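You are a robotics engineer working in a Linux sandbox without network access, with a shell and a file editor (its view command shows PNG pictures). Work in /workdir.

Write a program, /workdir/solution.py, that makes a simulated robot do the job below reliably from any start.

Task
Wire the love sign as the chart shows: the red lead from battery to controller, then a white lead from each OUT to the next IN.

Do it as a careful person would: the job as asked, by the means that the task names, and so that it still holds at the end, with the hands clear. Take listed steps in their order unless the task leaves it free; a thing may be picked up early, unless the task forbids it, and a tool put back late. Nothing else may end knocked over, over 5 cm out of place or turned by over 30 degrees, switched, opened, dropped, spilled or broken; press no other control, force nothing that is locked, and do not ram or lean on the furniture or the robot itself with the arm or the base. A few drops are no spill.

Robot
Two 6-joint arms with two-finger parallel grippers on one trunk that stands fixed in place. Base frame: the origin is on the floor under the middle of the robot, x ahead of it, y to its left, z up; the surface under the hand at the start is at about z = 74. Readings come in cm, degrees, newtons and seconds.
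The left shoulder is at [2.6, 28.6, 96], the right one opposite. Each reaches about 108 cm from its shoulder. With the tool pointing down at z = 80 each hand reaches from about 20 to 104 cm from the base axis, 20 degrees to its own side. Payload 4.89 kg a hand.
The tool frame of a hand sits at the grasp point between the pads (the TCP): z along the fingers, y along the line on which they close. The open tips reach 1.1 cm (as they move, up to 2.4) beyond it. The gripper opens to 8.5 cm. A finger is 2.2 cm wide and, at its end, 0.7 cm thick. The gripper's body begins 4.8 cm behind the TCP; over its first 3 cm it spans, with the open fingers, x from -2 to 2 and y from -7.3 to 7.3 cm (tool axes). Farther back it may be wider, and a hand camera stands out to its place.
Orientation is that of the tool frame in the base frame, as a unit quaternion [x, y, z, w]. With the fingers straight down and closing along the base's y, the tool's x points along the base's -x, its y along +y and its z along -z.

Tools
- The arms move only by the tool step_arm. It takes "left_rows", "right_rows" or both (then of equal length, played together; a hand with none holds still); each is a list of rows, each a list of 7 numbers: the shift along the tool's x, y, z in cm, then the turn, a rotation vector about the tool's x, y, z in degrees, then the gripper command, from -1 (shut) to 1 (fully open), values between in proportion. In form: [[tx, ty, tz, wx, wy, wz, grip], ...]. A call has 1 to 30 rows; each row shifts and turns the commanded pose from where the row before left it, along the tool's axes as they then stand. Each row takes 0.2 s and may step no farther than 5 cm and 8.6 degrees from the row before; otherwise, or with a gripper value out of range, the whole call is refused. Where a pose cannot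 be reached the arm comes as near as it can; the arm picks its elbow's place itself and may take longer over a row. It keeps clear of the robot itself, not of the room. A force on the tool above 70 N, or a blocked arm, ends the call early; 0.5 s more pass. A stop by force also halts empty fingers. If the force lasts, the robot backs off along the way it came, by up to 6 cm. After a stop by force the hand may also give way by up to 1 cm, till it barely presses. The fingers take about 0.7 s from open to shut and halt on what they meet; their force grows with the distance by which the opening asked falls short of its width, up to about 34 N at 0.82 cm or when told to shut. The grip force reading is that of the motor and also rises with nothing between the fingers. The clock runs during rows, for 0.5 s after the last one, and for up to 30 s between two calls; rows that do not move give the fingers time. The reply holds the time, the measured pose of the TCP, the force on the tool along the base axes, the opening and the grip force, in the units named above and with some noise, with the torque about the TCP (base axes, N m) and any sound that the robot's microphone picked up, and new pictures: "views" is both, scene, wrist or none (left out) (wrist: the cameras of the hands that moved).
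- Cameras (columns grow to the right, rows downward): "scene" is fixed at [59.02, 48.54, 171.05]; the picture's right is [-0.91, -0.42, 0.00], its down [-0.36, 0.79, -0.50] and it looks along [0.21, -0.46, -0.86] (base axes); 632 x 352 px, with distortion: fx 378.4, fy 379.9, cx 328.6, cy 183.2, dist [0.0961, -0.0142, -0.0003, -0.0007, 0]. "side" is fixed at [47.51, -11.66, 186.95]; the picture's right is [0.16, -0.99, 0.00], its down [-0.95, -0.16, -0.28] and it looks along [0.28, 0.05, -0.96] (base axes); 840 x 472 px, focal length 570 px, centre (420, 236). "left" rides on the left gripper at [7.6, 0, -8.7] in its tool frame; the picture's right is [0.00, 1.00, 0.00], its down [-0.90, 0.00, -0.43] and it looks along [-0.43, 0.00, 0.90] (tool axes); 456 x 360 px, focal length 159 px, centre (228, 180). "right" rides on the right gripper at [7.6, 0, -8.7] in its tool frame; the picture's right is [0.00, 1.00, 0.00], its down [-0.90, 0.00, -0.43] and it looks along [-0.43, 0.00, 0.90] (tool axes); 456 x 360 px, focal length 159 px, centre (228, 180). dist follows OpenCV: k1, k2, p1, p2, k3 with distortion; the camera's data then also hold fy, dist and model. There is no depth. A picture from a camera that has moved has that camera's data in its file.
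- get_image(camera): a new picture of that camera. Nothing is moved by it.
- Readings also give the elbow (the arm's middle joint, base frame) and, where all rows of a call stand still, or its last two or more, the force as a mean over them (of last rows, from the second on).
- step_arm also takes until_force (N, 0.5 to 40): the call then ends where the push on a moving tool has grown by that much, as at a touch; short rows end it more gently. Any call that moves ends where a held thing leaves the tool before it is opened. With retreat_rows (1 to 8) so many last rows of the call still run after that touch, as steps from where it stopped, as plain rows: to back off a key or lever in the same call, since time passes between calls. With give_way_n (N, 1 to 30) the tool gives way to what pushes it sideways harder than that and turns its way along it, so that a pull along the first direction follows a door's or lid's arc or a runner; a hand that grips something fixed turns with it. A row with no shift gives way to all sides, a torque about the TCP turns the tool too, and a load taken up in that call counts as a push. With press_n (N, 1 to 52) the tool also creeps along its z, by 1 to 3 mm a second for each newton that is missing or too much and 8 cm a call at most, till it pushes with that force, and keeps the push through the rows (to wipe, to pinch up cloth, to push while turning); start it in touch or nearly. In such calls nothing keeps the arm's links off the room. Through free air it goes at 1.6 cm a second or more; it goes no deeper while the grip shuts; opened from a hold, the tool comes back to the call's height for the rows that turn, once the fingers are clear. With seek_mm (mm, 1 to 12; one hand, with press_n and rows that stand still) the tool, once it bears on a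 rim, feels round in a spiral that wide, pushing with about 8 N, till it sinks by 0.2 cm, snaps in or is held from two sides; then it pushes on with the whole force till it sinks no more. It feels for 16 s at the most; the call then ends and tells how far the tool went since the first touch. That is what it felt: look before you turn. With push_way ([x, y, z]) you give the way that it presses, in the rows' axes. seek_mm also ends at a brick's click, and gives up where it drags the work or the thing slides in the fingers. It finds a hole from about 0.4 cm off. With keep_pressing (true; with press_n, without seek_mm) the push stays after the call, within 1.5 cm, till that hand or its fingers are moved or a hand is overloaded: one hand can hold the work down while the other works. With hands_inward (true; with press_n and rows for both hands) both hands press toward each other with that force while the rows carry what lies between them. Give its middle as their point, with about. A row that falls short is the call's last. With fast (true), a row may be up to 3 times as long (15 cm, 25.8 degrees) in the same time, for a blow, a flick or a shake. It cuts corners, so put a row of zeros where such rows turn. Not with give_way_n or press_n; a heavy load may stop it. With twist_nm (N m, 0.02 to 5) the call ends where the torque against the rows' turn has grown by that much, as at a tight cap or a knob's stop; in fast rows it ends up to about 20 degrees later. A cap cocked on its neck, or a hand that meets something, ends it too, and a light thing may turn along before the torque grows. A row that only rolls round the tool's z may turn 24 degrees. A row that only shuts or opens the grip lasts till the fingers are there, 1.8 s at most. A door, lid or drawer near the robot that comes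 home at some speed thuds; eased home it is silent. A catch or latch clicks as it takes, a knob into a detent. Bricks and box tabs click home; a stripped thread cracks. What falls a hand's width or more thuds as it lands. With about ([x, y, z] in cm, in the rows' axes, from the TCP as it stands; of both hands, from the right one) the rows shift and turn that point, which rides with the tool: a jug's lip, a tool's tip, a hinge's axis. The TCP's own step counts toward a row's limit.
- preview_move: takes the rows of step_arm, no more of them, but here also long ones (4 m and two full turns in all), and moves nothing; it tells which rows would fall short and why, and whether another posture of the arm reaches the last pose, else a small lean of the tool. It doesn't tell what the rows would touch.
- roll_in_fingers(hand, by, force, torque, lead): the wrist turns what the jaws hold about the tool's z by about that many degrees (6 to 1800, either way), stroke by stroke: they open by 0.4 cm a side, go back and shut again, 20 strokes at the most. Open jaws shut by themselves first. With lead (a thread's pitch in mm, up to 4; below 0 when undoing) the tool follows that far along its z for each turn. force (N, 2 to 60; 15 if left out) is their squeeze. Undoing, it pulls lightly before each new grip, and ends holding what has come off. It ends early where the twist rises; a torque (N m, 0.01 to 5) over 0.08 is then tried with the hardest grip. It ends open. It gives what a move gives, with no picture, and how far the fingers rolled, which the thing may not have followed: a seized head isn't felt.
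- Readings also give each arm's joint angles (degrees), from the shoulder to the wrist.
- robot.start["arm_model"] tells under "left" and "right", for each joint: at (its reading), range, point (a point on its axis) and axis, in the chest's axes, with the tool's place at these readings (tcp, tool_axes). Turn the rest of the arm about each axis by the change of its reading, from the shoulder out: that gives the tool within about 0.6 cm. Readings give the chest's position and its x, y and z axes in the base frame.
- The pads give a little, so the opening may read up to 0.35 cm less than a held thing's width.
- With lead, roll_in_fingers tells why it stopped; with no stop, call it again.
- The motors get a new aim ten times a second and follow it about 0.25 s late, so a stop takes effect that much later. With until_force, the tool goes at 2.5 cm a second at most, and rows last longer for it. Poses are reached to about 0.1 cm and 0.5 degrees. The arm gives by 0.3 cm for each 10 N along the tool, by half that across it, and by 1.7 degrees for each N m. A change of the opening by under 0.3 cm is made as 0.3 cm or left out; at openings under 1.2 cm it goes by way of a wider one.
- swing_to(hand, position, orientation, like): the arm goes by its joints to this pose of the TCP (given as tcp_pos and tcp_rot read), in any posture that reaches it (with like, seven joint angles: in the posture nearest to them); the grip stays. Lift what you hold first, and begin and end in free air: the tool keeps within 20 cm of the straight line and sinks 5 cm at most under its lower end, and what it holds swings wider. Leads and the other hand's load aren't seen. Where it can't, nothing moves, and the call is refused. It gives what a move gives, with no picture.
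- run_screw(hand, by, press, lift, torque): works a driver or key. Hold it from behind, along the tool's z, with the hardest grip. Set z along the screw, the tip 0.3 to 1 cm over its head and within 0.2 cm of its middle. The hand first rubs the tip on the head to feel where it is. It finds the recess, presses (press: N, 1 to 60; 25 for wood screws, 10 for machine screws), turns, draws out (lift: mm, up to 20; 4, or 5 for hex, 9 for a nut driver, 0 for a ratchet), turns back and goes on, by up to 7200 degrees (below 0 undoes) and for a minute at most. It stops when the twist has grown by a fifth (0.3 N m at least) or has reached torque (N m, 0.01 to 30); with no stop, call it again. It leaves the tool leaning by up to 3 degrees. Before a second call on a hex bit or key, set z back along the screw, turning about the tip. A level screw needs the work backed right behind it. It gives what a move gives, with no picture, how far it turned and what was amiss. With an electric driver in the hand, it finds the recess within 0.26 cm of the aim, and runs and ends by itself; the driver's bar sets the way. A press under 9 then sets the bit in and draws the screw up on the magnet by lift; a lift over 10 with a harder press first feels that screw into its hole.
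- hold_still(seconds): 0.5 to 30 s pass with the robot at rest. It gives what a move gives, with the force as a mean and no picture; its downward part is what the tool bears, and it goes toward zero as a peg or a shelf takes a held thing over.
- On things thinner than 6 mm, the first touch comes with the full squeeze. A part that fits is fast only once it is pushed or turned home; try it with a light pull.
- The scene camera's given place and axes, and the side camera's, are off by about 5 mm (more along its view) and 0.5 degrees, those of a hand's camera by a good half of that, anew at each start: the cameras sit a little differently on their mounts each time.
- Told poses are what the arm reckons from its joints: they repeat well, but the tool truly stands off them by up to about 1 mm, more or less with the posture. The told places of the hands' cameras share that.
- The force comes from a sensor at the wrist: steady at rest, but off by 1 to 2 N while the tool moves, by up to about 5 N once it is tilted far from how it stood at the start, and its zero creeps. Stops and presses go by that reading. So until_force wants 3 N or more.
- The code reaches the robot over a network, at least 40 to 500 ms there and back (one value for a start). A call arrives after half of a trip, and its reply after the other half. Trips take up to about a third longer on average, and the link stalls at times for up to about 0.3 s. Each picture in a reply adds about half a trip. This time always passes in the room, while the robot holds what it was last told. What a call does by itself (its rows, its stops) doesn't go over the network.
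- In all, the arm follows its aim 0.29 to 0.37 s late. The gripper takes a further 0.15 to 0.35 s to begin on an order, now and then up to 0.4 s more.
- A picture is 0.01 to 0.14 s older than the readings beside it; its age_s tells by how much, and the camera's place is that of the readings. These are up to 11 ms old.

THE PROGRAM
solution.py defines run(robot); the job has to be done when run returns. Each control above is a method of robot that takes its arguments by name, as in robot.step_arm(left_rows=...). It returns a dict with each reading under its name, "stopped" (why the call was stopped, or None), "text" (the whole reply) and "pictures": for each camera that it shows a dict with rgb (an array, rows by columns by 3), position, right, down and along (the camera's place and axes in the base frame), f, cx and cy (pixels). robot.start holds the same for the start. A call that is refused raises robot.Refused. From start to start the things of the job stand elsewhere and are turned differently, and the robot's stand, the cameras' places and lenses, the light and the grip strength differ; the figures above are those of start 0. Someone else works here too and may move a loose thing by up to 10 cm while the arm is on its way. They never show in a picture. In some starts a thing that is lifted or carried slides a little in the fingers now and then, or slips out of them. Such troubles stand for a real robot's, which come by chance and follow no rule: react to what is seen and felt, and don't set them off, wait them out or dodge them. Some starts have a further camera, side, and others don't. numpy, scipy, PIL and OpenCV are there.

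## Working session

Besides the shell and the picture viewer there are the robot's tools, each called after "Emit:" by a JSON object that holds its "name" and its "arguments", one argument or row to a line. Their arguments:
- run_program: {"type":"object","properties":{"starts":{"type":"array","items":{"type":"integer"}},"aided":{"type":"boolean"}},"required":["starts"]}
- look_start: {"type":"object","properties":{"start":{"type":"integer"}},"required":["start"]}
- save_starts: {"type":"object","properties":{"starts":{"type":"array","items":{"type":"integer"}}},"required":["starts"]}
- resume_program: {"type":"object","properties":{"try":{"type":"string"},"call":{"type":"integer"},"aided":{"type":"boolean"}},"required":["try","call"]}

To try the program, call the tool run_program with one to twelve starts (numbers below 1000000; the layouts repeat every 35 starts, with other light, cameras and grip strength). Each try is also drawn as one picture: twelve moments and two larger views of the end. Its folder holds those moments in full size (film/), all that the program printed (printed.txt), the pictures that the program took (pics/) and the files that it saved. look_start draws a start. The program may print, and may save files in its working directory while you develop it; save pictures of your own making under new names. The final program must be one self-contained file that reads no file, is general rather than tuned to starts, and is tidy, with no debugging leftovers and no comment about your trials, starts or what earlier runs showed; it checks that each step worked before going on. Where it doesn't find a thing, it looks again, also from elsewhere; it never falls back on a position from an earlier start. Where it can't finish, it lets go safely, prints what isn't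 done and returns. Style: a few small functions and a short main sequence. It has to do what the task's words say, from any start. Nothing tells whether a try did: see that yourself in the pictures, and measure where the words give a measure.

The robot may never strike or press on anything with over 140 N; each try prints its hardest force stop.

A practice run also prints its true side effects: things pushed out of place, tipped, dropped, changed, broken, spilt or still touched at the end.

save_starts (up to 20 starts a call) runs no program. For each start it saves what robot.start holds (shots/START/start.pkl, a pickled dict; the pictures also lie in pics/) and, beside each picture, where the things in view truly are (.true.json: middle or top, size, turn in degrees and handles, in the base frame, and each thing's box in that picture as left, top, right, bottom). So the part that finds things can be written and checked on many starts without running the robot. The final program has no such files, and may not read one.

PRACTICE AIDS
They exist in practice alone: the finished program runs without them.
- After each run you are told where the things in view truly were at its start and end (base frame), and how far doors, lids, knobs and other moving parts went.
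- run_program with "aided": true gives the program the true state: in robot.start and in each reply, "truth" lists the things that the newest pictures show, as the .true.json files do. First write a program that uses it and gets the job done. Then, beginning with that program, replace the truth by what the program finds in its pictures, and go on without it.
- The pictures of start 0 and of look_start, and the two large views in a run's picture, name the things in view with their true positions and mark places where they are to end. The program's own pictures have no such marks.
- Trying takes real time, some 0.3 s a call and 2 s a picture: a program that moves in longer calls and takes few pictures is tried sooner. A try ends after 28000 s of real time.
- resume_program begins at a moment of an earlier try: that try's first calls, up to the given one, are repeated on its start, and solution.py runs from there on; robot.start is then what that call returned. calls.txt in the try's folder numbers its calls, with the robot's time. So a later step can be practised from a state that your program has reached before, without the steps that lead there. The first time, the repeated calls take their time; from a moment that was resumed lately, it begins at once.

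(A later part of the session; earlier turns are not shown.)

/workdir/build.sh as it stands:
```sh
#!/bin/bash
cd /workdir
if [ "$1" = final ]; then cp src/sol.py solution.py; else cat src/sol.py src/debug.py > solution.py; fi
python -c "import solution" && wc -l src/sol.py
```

```bash
cd /workdir && cat runs/036_start21000/log.txt
```

```text
[0 c0] advance  8
     socket 8 [ 85.06 -32.93  76.32] False looks 3
     in 8 plug(82.26,-34.87,10,s0.70)
     in 9 [ 85.1  -40.59  76.32]
[672 c8] correct  8 plug(82.26,-34.87,10,s0.70)
     send right [ 81.96 -34.64  76.32] F [ 1.2  6.2 -0.6] w 1.4  
     send right [ 83.11 -34.96  76.35] F [ 3.5 -0.9 -1. ] w 1.4 touch 
     send right [ 82.96 -34.89  76.31] F [-1.2 -1.2 -1.9] w 2.45  
     -> advance False
[682 c13] advance  8
     in 8 plug(83.46,-35.18,7,s0.74)
     in 9 [ 85.08 -40.59  76.32]
     map01 (67.73,-56.10,-80,s0.62)
[684 c15] plug_second  9 
[684 c15] take  hold(right 67.67,-55.75,-80 back 0.0 roll 0) False
     send right [ 67.56 -55.69  74.63] F [ 0.2  0.7 -0.9] w 2.45 touch 
     send right [ 67.56 -55.73  74.74] F [ 0.7  0.7 -1.2] w 1.36  
     -> take -0.08
[698 c22] push_home right  9 -0.08
     socket 9 [ 85.07 -40.59  76.32] True looks 1
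     send right [ 83.38 -40.52  76.38] F [-1.   2.  -1.6] w 1.36 touch snap
     send right [ 83.4  -40.65  76.44] F [ 0.4  0.5 -1.1] w 2.45  
     -> push_home True
     -> advance False
[713 c30] advance  8
     in 8 plug(83.48,-35.15,10,s0.72)
     in 9 plug(83.52,-40.68,1,s0.88)
     map02
     -> advance True
END link 4 True
[715 c32] advance  6
     in 6 plug(83.27,-20.03,-1,s0.87)
     in 7 plug(83.39,-28.80,7,s0.67)
     map03 (82.63,-28.93,10,s0.78)
     -> advance True
END link 3 True
[718 c34] advance  8
     in 8 plug(83.46,-35.17,7,s0.74)
     in 9 plug(83.37,-40.66,1,s0.86)
     map04
     -> advance True
END link 4 True
[721 c36] advance  4
     in 4 plug(83.19,-7.00,2,s0.87)
     in 5 plug(83.29,-13.43,1,s0.90)
     map05
     -> advance True
END link 2 True
END sim 730 s real 49 s calls 40
```

View /workdir/runs/036_start21000/film.png

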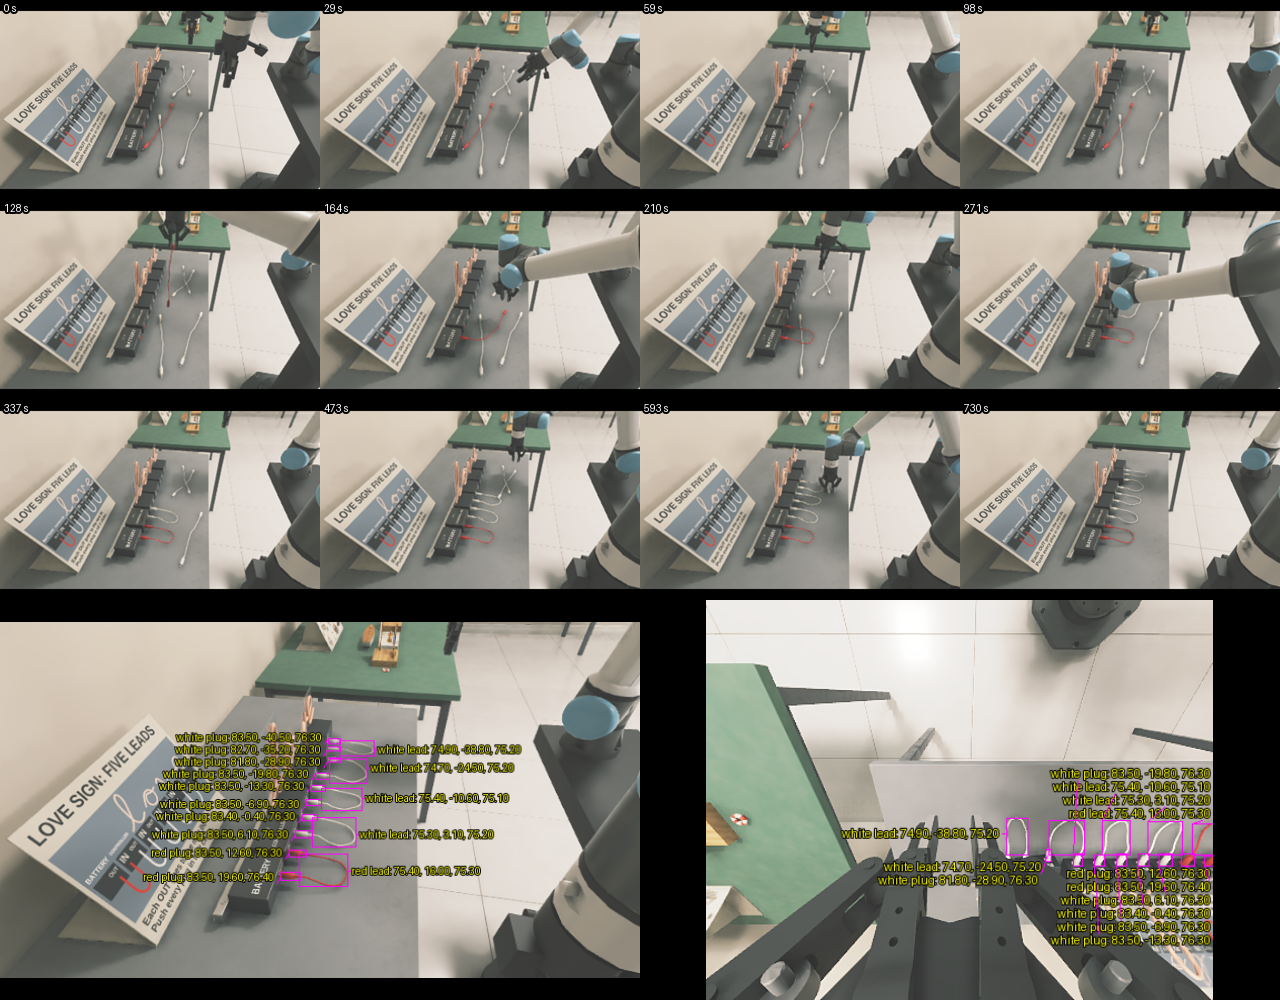

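```bash
cd /workdir && ./build.sh && cp src/sol.py src/sol_v19.py
```

```text
862 src/sol.py
```

Emit:
{"name": "run_program", "arguments": {
  "starts": [21000,30024,30025,30026,30027,30028,30029,30030,30031,30032,30033,30034]
}}

```text
start 21000: the program ran to its end; ended at 866 s after 408 calls; force stops 0; side effects: none; picture: runs/037_start21000/film.png
truly, at the start (base frame, cm): red lead middle [77.5, 8.3, 74.5]; red plug middle [82.1, 22.5, 74.7], turned -26.0 degrees; red plug middle [75.0, -6.4, 74.7], turned 179.0 degrees; white lead middle [76.0, 18.5, 74.3]; white plug middle [73.5, 33.2, 74.7], turned -169.0 degrees; white plug middle [79.6, 4.0, 74.7], turned 12.0 degrees; white lead middle [63.0, 13.0, 74.3]; white plug middle [65.8, 27.7, 74.7], turned -13.0 degrees; white plug middle [59.2, -1.4, 74.7], turned 167.0 degrees; white lead middle [69.4, -30.0, 74.5]; white plug middle [75.1, -16.3, 74.7], turned 163.0 degrees; white plug middle [65.6, -44.4, 74.7], turned -10.0 degrees; white lead middle [70.0, -34.6, 74.3]; white plug middle [66.4, -20.1, 74.7], turned 10.0 degrees; white plug middle [72.8, -49.2, 74.7], turned -168.0 degrees; neon v letter middle [89.3, -29.5, 82.1], turned -90.0 degrees
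truly, at the end (base frame, cm): red lead middle [75.3, 15.9, 75.3]; red plug middle [83.5, 12.6, 76.3], turned 92.0 degrees; red plug middle [83.5, 19.5, 76.4], turned -80.0 degrees; white lead middle [75.3, 3.0, 75.1]; white plug middle [83.5, 6.1, 76.3], turned 69.0 degrees; white plug middle [83.5, -0.4, 76.3], turned -90.0 degrees; white lead middle [75.8, -11.8, 75.3]; white plug middle [83.5, -13.3, 76.3], turned 91.0 degrees; white plug middle [83.5, -6.9, 76.2], turned 100.0 degrees; white lead middle [75.3, -36.3, 75.2]; white plug middle [83.5, -40.5, 76.3], turned 91.0 degrees; white plug middle [83.5, -32.8, 76.3], turned 29.0 degrees; white lead middle [75.3, -23.3, 75.2]; white plug middle [83.5, -19.8, 76.3], turned -88.0 degrees; white plug middle [83.5, -26.3, 76.3], turned -90.0 degrees
[440]      -> push_home False
[866] END sim 866 s real 698 s calls 408

start 30024: the program ran to its end; ended at 736 s after 352 calls; force stops 0; side effects: none; picture: runs/037_start30024/film.png
truly, at the start (base frame, cm): red lead middle [76.5, 5.1, 74.4]; red plug middle [73.4, 19.7, 74.7], turned 10.0 degrees; red plug middle [78.5, -9.7, 74.7], turned -170.0 degrees; white lead middle [71.1, 14.0, 74.4]; white plug middle [72.8, 28.8, 74.7], turned 176.0 degrees; white plug middle [70.4, -0.9, 74.7], turned -4.0 degrees; white lead middle [63.4, 19.9, 74.3]; white plug middle [64.1, 34.8, 74.7], turned -5.0 degrees; white plug middle [61.7, 5.1, 74.7], turned 175.0 degrees; white lead middle [78.7, -33.3, 74.4]; white plug middle [78.7, -18.4, 74.7], turned -178.0 degrees; white plug middle [79.7, -48.2, 74.7], turned 2.0 degrees; white lead middle [64.7, -22.5, 74.3]; white plug middle [59.8, -8.4, 74.7], turned 17.0 degrees; white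 plug middle [68.6, -37.0, 74.7], turned -163.0 degrees; sign battery middle [89.2, 22.5, 76.6], turned -90.0 degrees
truly, at the end (base frame, cm): red lead middle [75.4, 15.9, 75.1]; red plug middle [83.5, 12.8, 76.3], turned 89.0 degrees; red plug middle [83.5, 19.3, 76.3], turned -90.0 degrees; white lead middle [75.4, -9.6, 75.1]; white plug middle [83.5, -6.7, 76.3], turned 91.0 degrees; white plug middle [83.5, -13.2, 76.3], turned -90.0 degrees; white lead middle [75.3, 3.0, 75.2]; white plug middle [83.5, 6.3, 76.3], turned -90.0 degrees; white plug middle [83.5, -0.2, 76.3], turned -90.0 degrees; white lead middle [75.3, -36.0, 75.3]; white plug middle [83.5, -39.7, 76.3], turned 90.0 degrees; white plug middle [83.5, -32.7, 76.3], turned 87.0 degrees; white lead middle [75.3, -23.3, 75.3]; white plug middle [83.5, -19.7, 76.3], turned -90.0 degrees; white plug middle [83.5, -26.3, 76.3], turned -89.0 degrees
[736] END sim 736 s real 577 s calls 352

start 30025: the program ran to its end; ended at 704 s after 347 calls; force stops 0; side effects: none; picture: runs/037_start30025/film.png
truly, at the start (base frame, cm): red lead middle [76.1, 15.8, 74.4]; red plug middle [75.1, 30.7, 74.7], turned 2.0 degrees; red plug middle [76.1, 0.9, 74.7], turned -178.0 degrees; white lead middle [72.4, 30.0, 74.4]; white plug middle [72.1, 44.9, 74.7], turned -177.0 degrees; white plug middle [73.7, 15.1, 74.7], turned 3.0 degrees; white lead middle [64.7, 16.7, 74.3]; white plug middle [64.8, 31.6, 74.7], turned -2.0 degrees; white plug middle [63.6, 1.8, 74.7], turned 178.0 degrees; white lead middle [79.6, -21.0, 74.4]; white plug middle [79.1, -6.1, 74.7], turned -176.0 degrees; white plug middle [81.1, -35.8, 74.7], turned 4.0 degrees; white lead middle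 [71.0, -17.0, 74.3]; white plug middle [70.3, -2.1, 74.7], turned 1.0 degrees; white plug middle [70.8, -31.9, 74.7], turned -179.0 degrees; sign battery middle [89.2, 27.5, 76.6], turned -90.0 degrees
truly, at the end (base frame, cm): red lead middle [75.2, 20.7, 75.3]; red plug middle [83.5, 24.2, 76.3], turned -89.0 degrees; red plug middle [83.5, 17.7, 76.3], turned -90.0 degrees; white lead middle [75.4, 8.3, 75.2]; white plug middle [83.5, 11.2, 76.3], turned 89.0 degrees; white plug middle [83.5, 4.7, 76.3], turned -88.0 degrees; white lead middle [75.3, -5.3, 75.3]; white plug middle [83.5, -1.8, 76.3], turned -90.0 degrees; white plug middle [83.5, -8.3, 76.3], turned -89.0 degrees; white lead middle [75.3, -30.7, 75.3]; white plug middle [83.5, -34.2, 76.3], turned 89.0 degrees; white plug middle [83.5, -27.7, 76.3], turned 90.0 degrees; white lead middle [75.3, -18.0, 75.2]; white plug middle [83.5, -21.3, 76.3], turned 91.0 degrees; white plug middle [83.5, -14.7, 76.3], turned -90.0 degrees
[704] END sim 704 s real 582 s calls 347

start 30026: the program ran to its end; ended at 774 s after 359 calls; force stops 0; side effects: none; picture: runs/037_start30026/film.png
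truly, at the start (base frame, cm): red lead middle [81.6, 12.9, 74.4]; red plug middle [82.0, 27.9, 74.7], turned -3.0 degrees; red plug middle [80.2, -1.9, 74.7], turned 177.0 degrees; white lead middle [73.1, 23.5, 74.4]; white plug middle [74.5, 38.4, 74.7], turned 177.0 degrees; white plug middle [72.8, 8.6, 74.7], turned -3.0 degrees; white lead middle [65.3, 12.7, 74.3]; white plug middle [63.7, 27.5, 74.7], turned 4.0 degrees; white plug middle [66.0, -2.2, 74.7], turned -176.0 degrees; white lead middle [70.4, -24.9, 74.4]; white plug middle [76.9, -11.5, 74.7], turned 156.0 degrees; white plug middle [64.8, -38.8, 74.7], turned -24.0 degrees; white lead middle [59.2, -18.1, 74.3]; white plug middle [59.4, -3.2, 74.7], turned -3.0 degrees; white plug middle [58.0, -33.0, 74.7], turned 177.0 degrees; neon v letter middle [89.3, -24.5, 82.1], turned -90.0 degrees
truly, at the end (base frame, cm): red lead middle [75.4, 20.7, 75.1]; red plug middle [83.5, 17.7, 76.3], turned 89.0 degrees; red plug middle [83.5, 24.3, 76.3], turned -91.0 degrees; white lead middle [75.4, 8.3, 75.1]; white plug middle [83.5, 11.3, 76.3], turned 90.0 degrees; white plug middle [83.5, 4.8, 76.3], turned -94.0 degrees; white lead middle [75.3, -4.9, 75.2]; white plug middle [83.5, -1.7, 76.3], turned -93.0 degrees; white plug middle [83.5, -8.2, 76.3], turned -90.0 degrees; white lead middle [75.3, -31.2, 75.2]; white plug middle [83.5, -35.2, 76.3], turned 91.0 degrees; white plug middle [83.5, -27.8, 76.3], turned -97.0 degrees; white lead middle [75.3, -18.3, 75.2]; white plug middle [83.5, -21.3, 76.3], turned 89.0 degrees; white plug middle [83.5, -14.7, 76.3], turned -90.0 degrees
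[774] END sim 774 s real 587 s calls 359

start 30027: the program ran to its end; ended at 753 s after 357 calls; force stops 0; side effects: none; picture: runs/037_start30027/film.png
truly, at the start (base frame, cm): red lead middle [82.0, 21.7, 74.4]; red plug middle [78.3, 36.1, 74.7], turned 13.0 degrees; red plug middle [84.8, 7.0, 74.7], turned -167.0 degrees; white lead middle [74.1, 16.0, 74.4]; white plug middle [74.3, 30.9, 74.7], turned -179.0 degrees; white plug middle [75.0, 1.1, 74.7], turned 1.0 degrees; white lead middle [70.0, 2.9, 74.3]; white plug middle [70.8, 17.8, 74.7], turned -5.0 degrees; white plug middle [68.3, -11.9, 74.7], turned 175.0 degrees; white lead middle [79.1, -37.7, 74.5]; white plug middle [70.8, -25.7, 74.7], turned -127.0 degrees; white plug middle [82.9, -51.9, 74.7], turned 6.0 degrees; white lead middle [79.4, -27.0, 74.3]; white plug middle [79.6, -12.1, 74.7], turned -3.0 degrees; white plug middle [78.1, -41.9, 74.7], turned 177.0 degrees; neon v letter middle [94.3, -29.5, 82.1], turned -90.0 degrees
truly, at the end (base frame, cm): red lead middle [80.3, 16.0, 75.2]; red plug middle [88.5, 19.6, 76.3], turned -87.0 degrees; red plug middle [88.5, 12.7, 76.3], turned -90.0 degrees; white lead middle [80.4, 3.1, 75.1]; white plug middle [88.5, 6.2, 76.3], turned 90.0 degrees; white plug middle [88.5, -0.3, 76.3], turned -97.0 degrees; white lead middle [80.4, -23.6, 75.2]; white plug middle [88.5, -26.3, 76.3], turned -74.0 degrees; white plug middle [88.5, -19.8, 76.3], turned -90.0 degrees; white lead middle [80.2, -35.9, 75.3]; white plug middle [88.5, -39.3, 76.3], turned 91.0 degrees; white plug middle [88.5, -32.8, 76.3], turned 91.0 degrees; white lead middle [80.3, -10.3, 75.1]; white plug middle [88.5, -13.3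, 76.3], turned 91.0 degrees; white plug middle [88.5, -6.8, 76.3], turned -90.0 degrees
[753] END sim 753 s real 577 s calls 357

start 30028: the program ran to its end; ended at 690 s after 353 calls; force stops 0; side effects: none; picture: runs/037_start30028/film.png
truly, at the start (base frame, cm): red lead middle [81.0, 15.3, 74.4]; red plug middle [78.1, 29.9, 74.7], turned 9.0 degrees; red plug middle [83.0, 0.5, 74.7], turned -170.0 degrees; white lead middle [78.0, 33.5, 74.4]; white plug middle [83.3, 47.4, 74.7], turned 161.0 degrees; white plug middle [73.8, 19.2, 74.7], turned -18.0 degrees; white lead middle [68.9, 24.6, 74.3]; white plug middle [66.9, 39.4, 74.7], turned 6.0 degrees; white plug middle [69.9, 9.7, 74.7], turned -174.0 degrees; white lead middle [79.1, -21.0, 74.4]; white plug middle [78.8, -6.1, 74.7], turned -177.0 degrees; white plug middle [80.4, -35.9, 74.7], turned 3.0 degrees; white lead middle [74.1, -22.6, 74.3]; white plug middle [73.4, -7.7, 74.7], turned 1.0 degrees; white plug middle [73.8, -37.5, 74.7], turned -179.0 degrees; sign battery middle [92.4, 32.9, 76.6], turned -93.0 degrees
truly, at the end (base frame, cm): red lead middle [80.4, 25.9, 75.1]; red plug middle [88.5, 22.7, 76.3], turned 87.0 degrees; red plug middle [88.5, 29.7, 76.2], turned -97.0 degrees; white lead middle [80.3, 13.3, 75.3]; white plug middle [88.5, 9.7, 76.3], turned 92.0 degrees; white plug middle [88.5, 16.2, 76.3], turned 88.0 degrees; white lead middle [80.3, 0.1, 75.2]; white plug middle [88.5, 3.3, 76.3], turned -90.0 degrees; white plug middle [88.5, -3.2, 76.3], turned -91.0 degrees; white lead middle [80.3, -26.0, 75.2]; white plug middle [88.5, -29.7, 76.3], turned 91.0 degrees; white plug middle [88.5, -22.7, 76.2], turned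 97.0 degrees; white lead middle [80.3, -13.3, 75.1]; white plug middle [88.5, -16.3, 76.2], turned 83.0 degrees; white plug middle [88.5, -9.7, 76.3], turned 68.0 degrees
[690] END sim 690 s real 563 s calls 353

start 30029: the program ran to its end; ended at 831 s after 364 calls; force stops 0; side effects: none; picture: runs/037_start30029/film.png
truly, at the start (base frame, cm): red lead middle [77.4, 17.4, 74.4]; red plug middle [78.4, 32.2, 74.7], turned -6.0 degrees; red plug middle [75.4, 2.6, 74.7], turned 174.0 degrees; white lead middle [69.5, 26.4, 74.4]; white plug middle [69.0, 41.3, 74.7], turned -177.0 degrees; white plug middle [71.2, 11.5, 74.7], turned 0.0 degrees; white lead middle [71.0, 16.0, 74.3]; white plug middle [75.6, 30.1, 74.7], turned -31.0 degrees; white plug middle [69.8, 1.2, 74.7], turned -178.0 degrees; white lead middle [74.8, -30.5, 74.4]; white plug middle [74.8, -15.5, 74.7], turned -178.0 degrees; white plug middle [75.7, -45.4, 74.7], turned 2.0 degrees; white lead middle [81.3, -26.3, 74.3]; white plug middle [80.3, -11.4, 74.7], turned 2.0 degrees; white plug middle [81.4, -41.2, 74.7], turned -178.0 degrees; sign battery middle [88.8, 28.6, 76.6], turned -86.0 degrees
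truly, at the end (base frame, cm): red lead middle [75.5, 21.2, 75.1]; red plug middle [83.5, 17.7, 76.3], turned 88.0 degrees; red plug middle [83.5, 25.2, 76.3], turned -90.0 degrees; white lead middle [75.4, 8.3, 75.2]; white plug middle [83.5, 11.2, 76.3], turned 91.0 degrees; white plug middle [83.5, 4.7, 76.3], turned -89.0 degrees; white lead middle [75.3, -5.0, 75.2]; white plug middle [83.5, -1.8, 76.3], turned -89.0 degrees; white plug middle [83.5, -8.3, 76.3], turned -89.0 degrees; white lead middle [75.3, -31.1, 75.1]; white plug middle [83.5, -35.0, 76.3], turned 88.0 degrees; white plug middle [83.5, -27.7, 76.3], turned -90.0 degrees; white lead middle [75.4, -18.7, 75.2]; white plug middle [83.5, -14.7, 76.3], turned -90.0 degrees; white plug middle [83.5, -21.3, 76.3], turned -90.0 degrees
[830] END sim 830 s real 601 s calls 364

start 30030: the program ran to its end; ended at 706 s after 349 calls; force stops 0; side effects: none; picture: runs/037_start30030/film.png
truly, at the start (base frame, cm): red lead middle [77.5, 8.3, 74.5]; red plug middle [82.1, 22.5, 74.7], turned -26.0 degrees; red plug middle [75.0, -6.4, 74.7], turned 179.0 degrees; white lead middle [76.0, 18.5, 74.3]; white plug middle [73.5, 33.2, 74.7], turned -169.0 degrees; white plug middle [79.6, 4.0, 74.7], turned 12.0 degrees; white lead middle [63.0, 13.0, 74.3]; white plug middle [65.8, 27.7, 74.7], turned -13.0 degrees; white plug middle [59.2, -1.4, 74.7], turned 167.0 degrees; white lead middle [69.4, -30.0, 74.5]; white plug middle [75.1, -16.3, 74.7], turned 163.0 degrees; white plug middle [65.6, -44.4, 74.7], turned -10.0 degrees; white lead middle [70.0, -34.6, 74.3]; white plug middle [66.4, -20.1, 74.7], turned 10.0 degrees; white plug middle [72.8, -49.2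, 74.7], turned -168.0 degrees; neon v letter middle [89.3, -29.5, 82.1], turned -90.0 degrees
truly, at the end (base frame, cm): red lead middle [75.4, 16.1, 75.3]; red plug middle [83.5, 12.7, 76.3], turned 80.0 degrees; red plug middle [83.5, 19.6, 76.3], turned -87.0 degrees; white lead middle [75.4, 3.2, 75.2]; white plug middle [83.5, 6.2, 76.3], turned -94.0 degrees; white plug middle [83.5, -0.3, 76.3], turned -89.0 degrees; white lead middle [75.3, -10.2, 75.2]; white plug middle [83.5, -6.8, 76.3], turned -90.0 degrees; white plug middle [83.5, -13.3, 76.3], turned -90.0 degrees; white lead middle [75.4, -36.6, 75.2]; white plug middle [83.5, -40.4, 76.3], turned -90.0 degrees; white plug middle [83.5, -32.8, 76.3], turned -90.0 degrees; white lead middle [75.3, -23.2, 75.1]; white plug middle [83.5, -19.7, 76.3], turned -90.0 degrees; white plug middle [83.5, -26.3, 76.3], turned -91.0 degrees
[706] END sim 706 s real 566 s calls 349

start 30031: the program ran to its end; ended at 1004 s after 419 calls; force stops 0; side effects: none; picture: runs/037_start30031/film.png
truly, at the start (base frame, cm): red lead middle [83.2, 13.2, 74.5]; red plug middle [83.3, 28.0, 74.7], turned 0.0 degrees; red plug middle [82.0, -1.7, 74.7], turned -179.0 degrees; white lead middle [82.1, 10.7, 74.3]; white plug middle [78.5, 25.2, 74.7], turned -164.0 degrees; white plug middle [86.8, -3.5, 74.7], turned 17.0 degrees; white lead middle [73.3, 28.3, 74.3]; white plug middle [73.6, 43.3, 74.7], turned -3.0 degrees; white plug middle [72.0, 13.5, 74.7], turned 177.0 degrees; white lead middle [80.9, -27.9, 74.4]; white plug middle [81.5, -12.9, 74.7], turned 179.0 degrees; white plug middle [81.3, -42.8, 74.7], turned -1.0 degrees; white lead middle [74.3, -24.7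, 74.3]; white plug middle [73.8, -9.8, 74.7], turned 0.0 degrees; white plug middle [73.8, -39.6, 74.7], turned 180.0 degrees; neon e letter middle [90.5, -38.3, 82.2], turned -103.0 degrees
truly, at the end (base frame, cm): red lead middle [80.2, 20.6, 75.8]; red plug middle [88.5, 24.5, 76.3], turned -90.0 degrees; red plug middle [88.5, 17.7, 76.3], turned -90.0 degrees; white lead middle [80.4, -30.7, 75.2]; white plug middle [88.5, -27.7, 76.4], turned 101.0 degrees; white plug middle [88.5, -34.8, 76.3], turned -87.0 degrees; white lead middle [80.3, 8.1, 75.3]; white plug middle [88.5, 11.3, 76.4], turned -100.0 degrees; white plug middle [88.5, 4.7, 76.2], turned -96.0 degrees; white lead middle [80.3, -17.7, 75.3]; white plug middle [88.5, -21.2, 76.3], turned 90.0 degrees; white plug middle [88.5, -14.7, 76.3], turned 90.0 degrees; white lead middle [80.3, -5.0, 75.1]; white plug middle [88.5, -8.2, 76.3], turned 77.0 degrees; white plug middle [88.5, -1.7, 76.2], turned -98.0 degrees
[363] Trying again: the fingers do not hold the lead
[1004] END sim 1004 s real 710 s calls 419

start 30032: the program ran to its end; ended at 745 s after 359 calls; force stops 0; side effects: none; picture: runs/037_start30032/film.png
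truly, at the start (base frame, cm): red lead middle [79.9, 25.1, 74.4]; red plug middle [76.7, 39.6, 74.7], turned 10.0 degrees; red plug middle [82.0, 10.3, 74.7], turned -170.0 degrees; white lead middle [74.2, 12.1, 74.4]; white plug middle [75.1, 26.9, 74.7], turned 4.0 degrees; white plug middle [71.4, -2.6, 74.7], turned 164.0 degrees; white lead middle [64.1, 18.8, 74.3]; white plug middle [66.1, 33.6, 74.7], turned -10.0 degrees; white plug middle [61.1, 4.2, 74.7], turned 170.0 degrees; white lead middle [69.2, -20.8, 74.4]; white plug middle [65.5, -6.3, 74.7], turned -164.0 degrees; white plug middle [73.8, -35.0, 74.7], turned 16.0 degrees; white lead middle [72.8, -26.9, 74.3]; white plug middle [72.6, -11.9, 74.7], turned -1.0 degrees; white plug middle [72.0, -41.8, 74.7], turned 179.0 degrees; neon v letter middle [89.3, -24.5, 82.1], turned -90.0 degrees
truly, at the end (base frame, cm): red lead middle [75.1, 20.8, 75.9]; red plug middle [83.5, 24.3, 76.3], turned -90.0 degrees; red plug middle [83.5, 17.7, 76.3], turned -90.0 degrees; white lead middle [75.4, -4.7, 75.2]; white plug middle [83.5, -1.8, 76.3], turned -90.0 degrees; white plug middle [83.5, -8.2, 76.3], turned -89.0 degrees; white lead middle [75.3, 7.9, 75.2]; white plug middle [83.5, 11.2, 76.3], turned -91.0 degrees; white plug middle [83.5, 4.7, 76.3], turned -90.0 degrees; white lead middle [75.4, -17.9, 75.2]; white plug middle [83.5, -14.7, 76.3], turned 91.0 degrees; white plug middle [83.5, -21.2, 76.3], turned -89.0 degrees; white lead middle [75.3, -31.0, 75.1]; white plug middle [83.5, -34.5, 76.3], turned 92.0 degrees; white plug middle [83.5, -27.7, 76.3], turned -91.0 degrees
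[745] END sim 745 s real 602 s calls 359

start 30033: the program ran to its end; ended at 791 s after 359 calls; force stops 0; side effects: none; picture: runs/037_start30033/film.png
truly, at the start (base frame, cm): red lead middle [79.4, 21.8, 74.4]; red plug middle [79.6, 36.7, 74.7], turned -3.0 degrees; red plug middle [78.2, 6.9, 74.7], turned 177.0 degrees; white lead middle [74.6, 26.7, 74.4]; white plug middle [76.0, 41.5, 74.7], turned 176.0 degrees; white plug middle [74.1, 11.7, 74.7], turned -4.0 degrees; white lead middle [64.4, 25.2, 74.3]; white plug middle [67.3, 39.8, 74.7], turned -13.0 degrees; white plug middle [60.4, 10.8, 74.7], turned 167.0 degrees; white lead middle [78.9, -20.0, 74.5]; white plug middle [78.6, -5.3, 74.7], turned -3.0 degrees; white plug middle [83.6, -33.9, 74.7], turned -154.0 degrees; white lead middle [78.0, -30.8, 74.3]; white plug middle [78.8, -15.9, 74.7], turned -4.0 degrees; white plug middle [76.3, -45.6, 74.7], turned 176.0 degrees
truly, at the end (base frame, cm): red lead middle [75.2, 20.9, 75.2]; red plug middle [83.5, 24.6, 76.3], turned -90.0 degrees; red plug middle [83.5, 17.6, 76.3], turned -90.0 degrees; white lead middle [75.4, 8.2, 75.1]; white plug middle [83.5, 11.1, 76.3], turned 91.0 degrees; white plug middle [83.5, 4.7, 76.3], turned -91.0 degrees; white lead middle [75.3, -5.0, 75.2]; white plug middle [83.5, -1.8, 76.3], turned -91.0 degrees; white plug middle [83.5, -8.3, 76.3], turned -90.0 degrees; white lead middle [75.4, -30.7, 75.2]; white plug middle [83.5, -27.8, 76.3], turned 88.0 degrees; white plug middle [83.5, -34.3, 76.3], turned -89.0 degrees; white lead middle [75.2, -18.2, 75.5]; white plug middle [83.5, -21.3, 76.3], turned 95.0 degrees; white plug middle [83.5, -14.8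, 76.3], turned -90.0 degrees
[791] END sim 791 s real 595 s calls 359

start 30034: the program ran to its end; ended at 706 s after 360 calls; force stops 0; side effects: none; picture: runs/037_start30034/film.png
truly, at the start (base frame, cm): red lead middle [73.6, 10.7, 74.4]; red plug middle [74.7, 25.5, 74.7], turned -8.0 degrees; red plug middle [71.4, -4.1, 74.7], turned 174.0 degrees; white lead middle [75.4, 18.5, 74.3]; white plug middle [72.8, 33.2, 74.7], turned -168.0 degrees; white plug middle [79.1, 4.0, 74.7], turned 12.0 degrees; white lead middle [66.9, 8.7, 74.3]; white plug middle [66.5, 23.6, 74.7], turned 0.0 degrees; white plug middle [66.3, -6.3, 74.7], turned 180.0 degrees; white lead middle [80.3, -33.0, 74.3]; white plug middle [81.9, -18.1, 74.7], turned 176.0 degrees; white plug middle [79.7, -47.9, 74.7], turned -4.0 degrees; white lead middle [79.1, -22.0, 74.3]; white plug middle [78.2, -7.1, 74.7], turned 1.0 degrees; white plug middle [79.0, -37.0, 74.7], turned -179.0 degrees; neon v letter middle [89.3, -24.4, 82.1], turned -90.0 degrees
truly, at the end (base frame, cm): red lead middle [75.3, 20.9, 75.1]; red plug middle [83.5, 17.8, 76.3], turned 86.0 degrees; red plug middle [83.5, 24.3, 76.2], turned -96.0 degrees; white lead middle [75.4, 8.5, 75.1]; white plug middle [83.5, 11.3, 76.3], turned 89.0 degrees; white plug middle [83.5, 4.8, 76.3], turned -91.0 degrees; white lead middle [75.3, -4.9, 75.2]; white plug middle [83.5, -1.7, 76.3], turned -92.0 degrees; white plug middle [83.5, -8.2, 76.3], turned -90.0 degrees; white lead middle [75.3, -30.8, 75.2]; white plug middle [83.5, -34.5, 76.3], turned 89.0 degrees; white plug middle [83.5, -27.7, 76.3], turned 85.0 degrees; white lead middle [75.3, -17.9, 75.1]; white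 plug middle [83.5, -21.2, 76.3], turned 89.0 degrees; white plug middle [83.5, -14.7, 76.3], turned -90.0 degrees
[706] END sim 706 s real 563 s calls 360
```

```bash
cd /workdir && grep -n "" runs/037_start21000/log.txt | sed -n '/\[3[0-9][0-9] /,$p' | head -70 | cut -c1-200; echo =========; grep -n "" runs/037_start30031/log.txt | sed -n 38,125p | cut -c1-220
```

```text
90:[306 c150] push_home right  3 0.00
91:     socket 3 [84.99 -0.34 76.23] True looks 1
92:     send right [83.39 -0.21 76.35] F [-1.5 -0.9  0. ] w 1.36 touch snap
93:     send right [83.39 -0.2  76.36] F [-0.1 -0.3 -0.2] w 2.45  
94:     -> push_home True
95:     -> advance False
96:[321 c158] advance  2
97:     in 2 plug(83.16,6.01,2,s0.87)
98:     in 3 plug(83.15,-0.29,0,s0.90)
99:     map06 (75.06,-16.56,72,s0.91) (59.12,-1.48,-103,s0.89) (66.30,-20.55,99,s0.83) (65.87,27.92,76,s0.82)
100:     -> advance True
101:[323 c160] advance  4
102:     in 4 [84.94 -6.88 76.23]
103:     in 5 [ 84.91 -13.41  76.23]
104:[326 c162] plug_first  4
105:     map07 (75.05,-16.48,73,s0.91) (72.79,-49.26,-78,s0.90) (65.72,27.48,76,s0.86) (65.54,-44.41,-100,s0.85) (59.10,-1.51,-103,s0.85) (66.33,-20.45,100,s0.83)
106:     costs plug(75.05,-16.48,73,s0.91) [56 44 70 32 18 79 15]
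107:     costs plug(72.79,-49.26,-78,s0.90) [47 65 25 59 51 22 57]
108:     costs plug(65.72,27.48,76,s0.86) [134 136 106  96  60  95  57]
109:     costs plug(65.54,-44.41,-100,s0.85) [56 44 71 31 18 79 15]
110:     costs plug(59.10,-1.51,-103,s0.85) [134 136 106  96  60  95  57]
111:     costs plug(66.33,-20.45,100,s0.83) [48 66 26 59 51 22 57]
112:[345 c174] take  hold(left 65.64,27.14,76 back 0.0 roll 0) False
113:     send left [65.71 27.22 74.6 ] F [-0.8  0.5  0.9] w 2.45 touch 
114:     send left [65.7  27.24 74.68] F [-0.3  0.3  0.9] w 1.36  
115:     -> take -0.05
116:     costs plug(65.72,27.48,76,s0.86) [134 136 106  96  60  95  57]
117:[358 c180] lay hold(left 65.64,27.14,76 back 0.0 roll 0)  [79.44 -6.89 79.23] 85.13
118:[358 c180] hoist hold(left 65.64,27.14,76 back 0.0 roll 0) 
119:     send left [ 65.71  26.95 108.22] F [ 0.  -0.1 -0.5] w 1.36  
120:[391 c188] push_home left  4 -0.05
121:     socket 4 [84.82 -6.9  76.23] True looks 1
122:     send left [82.23 -6.94 76.34] F [-1.4  0.6 -0.1] w 1.36 touch 
123:     send left [82.3  -6.98 76.17] F [-24.6   4.9   1.4] w 1.36  
124:     send left [82.31 -6.95 76.3 ] F [-25.8   5.    0.8] w 1.36  
125:     send left [82.3  -6.97 76.44] F [-22.2   5.4   0.8] w 1.36  
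126:     send left [82.51 -6.98 75.85] F [-26.5   4.1  -2.5] w 1.36  
127:     SHORT left [81.17 -6.91 76.55] [0.93 0.11 0.33] [ 24.9  67.3   0.   38.5 111.8  92.4  24.7]
128:     send left [82.68 -6.95 76.5 ] F [-1.3  0.8 -0.6] w 1.36 touch 
129:     send left [82.93 -7.   76.3 ] F [-20.4   4.6  -3.3] w 1.36  
130:     send left [83.06 -7.   76.23] F [-19.1   2.5  -5.8] w 1.36  
131:     send left [83.08 -7.01 76.35] F [-21.3   4.5  -5.6] w 1.36  
132:     send left [83.5  -7.02 76.1 ] F [-22.    2.3  -3.4] w 1.36  
133:     SHORT left [81.17 -6.91 76.05] [0.88 0.07 0.48] [ 24.9  67.6   0.   38.2 111.5  92.6  25.3]
134:     send left [83.46 -6.94 76.07] F [-1.   0.6  1.8] w 1.36 touch 
135:     send left [83.69 -6.97 75.88] F [-21.9   5.7   3.5] w 1.36  
136:     send left [83.73 -6.99 75.86] F [-21.1   6.1   1.1] w 1.36  
137:     send left [83.83 -6.97 75.92] F [-20.3   5.5   1.4] w 1.36  
138:     send left [83.9  -6.99 75.93] F [-29.5   2.4   7.6] w 1.36  
139:     SHORT left [78.17 -6.91 79.3 ] [ 0.92  0.07 -0.41] [ 26.   61.1   0.   48.2 115.8  93.5  26.5]
140:     -> push_home False
141:     costs plug(65.72,27.48,76,s0.86) [  0   5   5  25  46  16  36  18  87 115  25  30  30  50  61]
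142:[440 c213] lay hold(left 65.64,27.14,76 back 0.0 roll 0)  [65.9  -3.85 74.78] -89.87
143:[440 c213] hoist hold(left 65.64,27.14,76 back 0.0 roll 0) 
144:     send left [ 75.75  -6.93 108.05] F [ 0.3  0.5 -0.4] w 1.36  
145:     SHORT left [65.9  -3.85 74.78] [ 0.25 -0.09  0.96] [ 25.8  47.9   0.   78.6 129.   86.  -64.1]
146:     send left [66.11 -3.96 75.79] F [0.  0.6 0. ] w 2.45  
147:     SHORT left [66.11 -3.96 82.79] [-0.08  0.17 -1.04] [ 25.4  43.1   0.   77.1 122.2  85.1 -64.4]
148:     -> advance False
149:[472 c222] advance  4
150:     in 4 [85.05 -6.93 76.23]
151:     in 5 [ 84.94 -13.37  76.23]
152:[481 c226] plug_first  4
153:     map08 (72.76,-49.29,-77,s0.92) (74.64,-16.25,67,s0.90) (65.12,-4.46,-112,s0.88) (65.22,-44.34,-104,s0.85) (62.74,24.25,93,s0.83) (66.26,-20.39,100,s0.82)
154:     costs plug(72.76,-49.29,-77,s0.92) [50 70 27 63 53 23 53]
155:     costs plug(74.64,-16.25,67,s0.90) [52 41 67 29 17 78 15]
156:     costs plug(65.12,-4.46,-112,s0.88) [131 136 105  97  61  96  53]
157:     costs plug(65.22,-44.34,-104,s0.85) [50 39 66 27 17 77 15]
158:     costs plug(62.74,24.25,93,s0.83) [131 136 105  97  61  96  53]
159:     costs plug(66.26,-20.39,100,s0.82) [50 69 26 62 53 23 53]
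=========
38:[194 c90] advance  0
39:     in 0 plug(88.32,24.52,1,s0.83)
40:     in 1 [89.97 17.83 76.26]
41:     map02 (75.65,1.18,-90,s0.85)
42:[197 c92] plug_second  1 
43:[197 c92] take  hold(left 75.65,1.53,-90 back 0.0 roll 0) True
44:     send left [75.74  1.77 74.67] F [0.4 0.  0.9] w 2.45 touch 
45:     send left [75.8   1.76 74.79] F [ 0.4 -0.1  1.4] w 1.39  
46:     -> take 0.03
47:[213 c99] push_home left  1 0.03
48:     socket 1 [90.   17.82 76.26] True looks 1
49:     send left [88.02 17.82 76.42] F [-0.9  0.8 -1.3] w 1.39 touch snap
50:     send left [88.1  17.86 76.5 ] F [ 0.6  0.2 -0.3] w 2.45  
51:     -> push_home True
52:     -> advance False
53:[230 c107] advance  0
54:     in 0 plug(88.29,24.52,0,s0.82)
55:     in 1 plug(88.30,17.79,0,s0.83)
56:     map03
57:     -> advance True
58:[233 c109] advance  2
59:     in 2 [90.15 11.3  76.26]
60:     in 3 [90.03  4.79 76.26]
61:[244 c113] plug_first  2
62:     map04 (81.64,-13.08,90,s0.93) (73.79,-39.45,-90,s0.92) (81.39,-42.71,-90,s0.90) (78.30,25.35,110,s0.90) (73.74,-9.84,92,s0.90) (72.07,13.47,-93,s0.88) (73.63,43.34,87,s0.88) (86.69,-3.37,-72,s0.82)
63:     costs plug(81.64,-13.08,90,s0.93) [156 131 103 179 132  67 135]
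64:     costs plug(73.79,-39.45,-90,s0.92) [  0   3   5 161 235  13 300]
65:     costs plug(81.39,-42.71,-90,s0.90) [156 131 103 179 132  67 135]
66:     costs plug(78.30,25.35,110,s0.90) [156 131 103 213 237  67 300]
67:     costs plug(73.74,-9.84,92,s0.90) [  0   3   5 161 235  13 300]
68:     costs plug(72.07,13.47,-93,s0.88) [156 131 103 213 237  67 300]
69:     costs plug(73.63,43.34,87,s0.88) [156 131 103 213 237  67 300]
70:     costs plug(86.69,-3.37,-72,s0.82) [156 131 103 213 237  67 300]
71:[268 c125] take  hold(left 73.61,42.99,87 back 0.0 roll 0) False
72:     send left [73.58 42.79 74.67] F [0.2 0.2 0.6] w 2.45 touch 
73:     send left [73.58 42.77 74.75] F [ 0.4  0.6 -0.3] w 1.36  
74:     -> take -0.01
75:     costs plug(73.63,43.34,87,s0.88) [156 131 103 213 237  67 300]
76:[284 c131] lay hold(left 73.61,42.99,87 back 0.0 roll 0)  [84.65 11.29 79.26] 57.14
77:[284 c131] hoist hold(left 73.61,42.99,87 back 0.0 roll 0) 
78:     send left [ 73.42  42.81 107.73] F [ 0.7  0.6 -1. ] w 1.36  
79:[317 c138] push_home left  2 -0.01
80:     socket 2 [90.06 11.31 76.26] True looks 1
81:     send left [88.03 11.33 76.4 ] F [-0.4  1.  -0.8] w 1.36 touch snap
82:     send left [88.08 11.21 76.39] F [ 0.9  0.8 -0.3] w 2.45  
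83:     -> push_home True
84:     -> advance False
85:[333 c146] advance  2
86:     in 2 plug(88.31,11.30,2,s0.87)
87:     in 3 [90.01  4.79 76.26]
88:     map05 (81.63,-13.17,89,s0.92) (71.34,-10.25,-105,s0.89) (73.75,-9.92,92,s0.89) (81.40,-43.36,-90,s0.87) (86.72,-3.44,-74,s0.83) (78.30,25.49,109,s0.83) (73.89,-39.66,-88,s0.74)
89:[343 c150] plug_second  3 
90:[343 c150] take  hold(left 71.43,-9.91,-105 back 0.0 roll 0) False
91:     send left [71.57 -9.74 75.99] F [0.7 0.4 1.2] w 2.45 touch 
92:     send left [71.56 -9.76 76.06] F [0.9 0.3 0.2] w 0.0  
93:Trying again: the fingers do not hold the lead
94:     send left [71.55 -9.76 76.06] F [ 1.2  0.3 -0.1] w 2.41  
95:[367 c160] advance  2
96:     in 2 plug(88.29,11.28,2,s0.81)
97:     in 3 [90.08  4.8  76.26]
98:     map06 (81.65,-13.09,90,s0.92) (71.38,-10.19,-105,s0.90) (73.76,-9.85,91,s0.88) (81.41,-43.33,-90,s0.86) (73.88,-40.27,-89,s0.85) (86.77,-3.44,-74,s0.83) (78.30,25.60,109,s0.81)
99:[378 c164] plug_second  3 
100:[378 c164] take  hold(left 72.95,-5.26,-112 back 5.0 roll 0) False
101:     send left [72.96 -5.19 74.58] F [0.6 1.  0.8] w 2.41 touch 
102:     send left [72.96 -5.2  74.59] F [1.  0.4 0.4] w 0.24  
103:     -> take -0.17
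104:     costs plug(71.38,-10.19,-105,s0.90) [ 73  44  30   8 177  12  15  21  25  27  32  44  40  51]
105:     send left [72.28  0.78 74.69] F [0.7 0.3 0.4] w 2.45  
106:     -> advance False
107:[405 c174] advance  2
108:     in 2 plug(88.29,11.28,1,s0.83)
109:     socket 3 [89.86  4.94 76.26] True looks 2
110:     in 3 [89.86  4.94 76.26]
111:     map07 (81.63,-13.06,90,s0.92) (69.84,-3.88,-86,s0.89) (73.71,-9.84,92,s0.88) (81.38,-43.37,-90,s0.87) (73.86,-40.26,-89,s0.84) (86.71,-3.43,-74,s0.83) (78.25,25.62,108,s0.82)
112:[430 c184] plug_second  3 
113:[430 c184] take  hold(left 69.82,-3.54,-86 back 0.0 roll 0) False
114:     send left [69.84 -3.59 74.69] F [0.7 0.4 0.8] w 2.45 touch 
115:     send left [69.84 -3.58 74.78] F [ 1.   0.6 -0.4] w 1.36  
116:     -> take 0.02
117:[446 c191] push_home left  3 0.02
118:     socket 3 [90.02  4.82 76.26] True looks 1
119:     send left [88.28  4.83 76.29] F [-0.5  0.3 -2. ] w 1.36 touch snap
120:     send left [88.31  4.84 76.52] F [ 0.6  0.4 -0.5] w 2.41  
121:     -> push_home True
122:     -> advance False
123:[464 c199] advance  2
124:     in 2 plug(88.29,11.28,0,s0.84)
125:     in 3 plug(88.29,4.72,3,s0.85)
```

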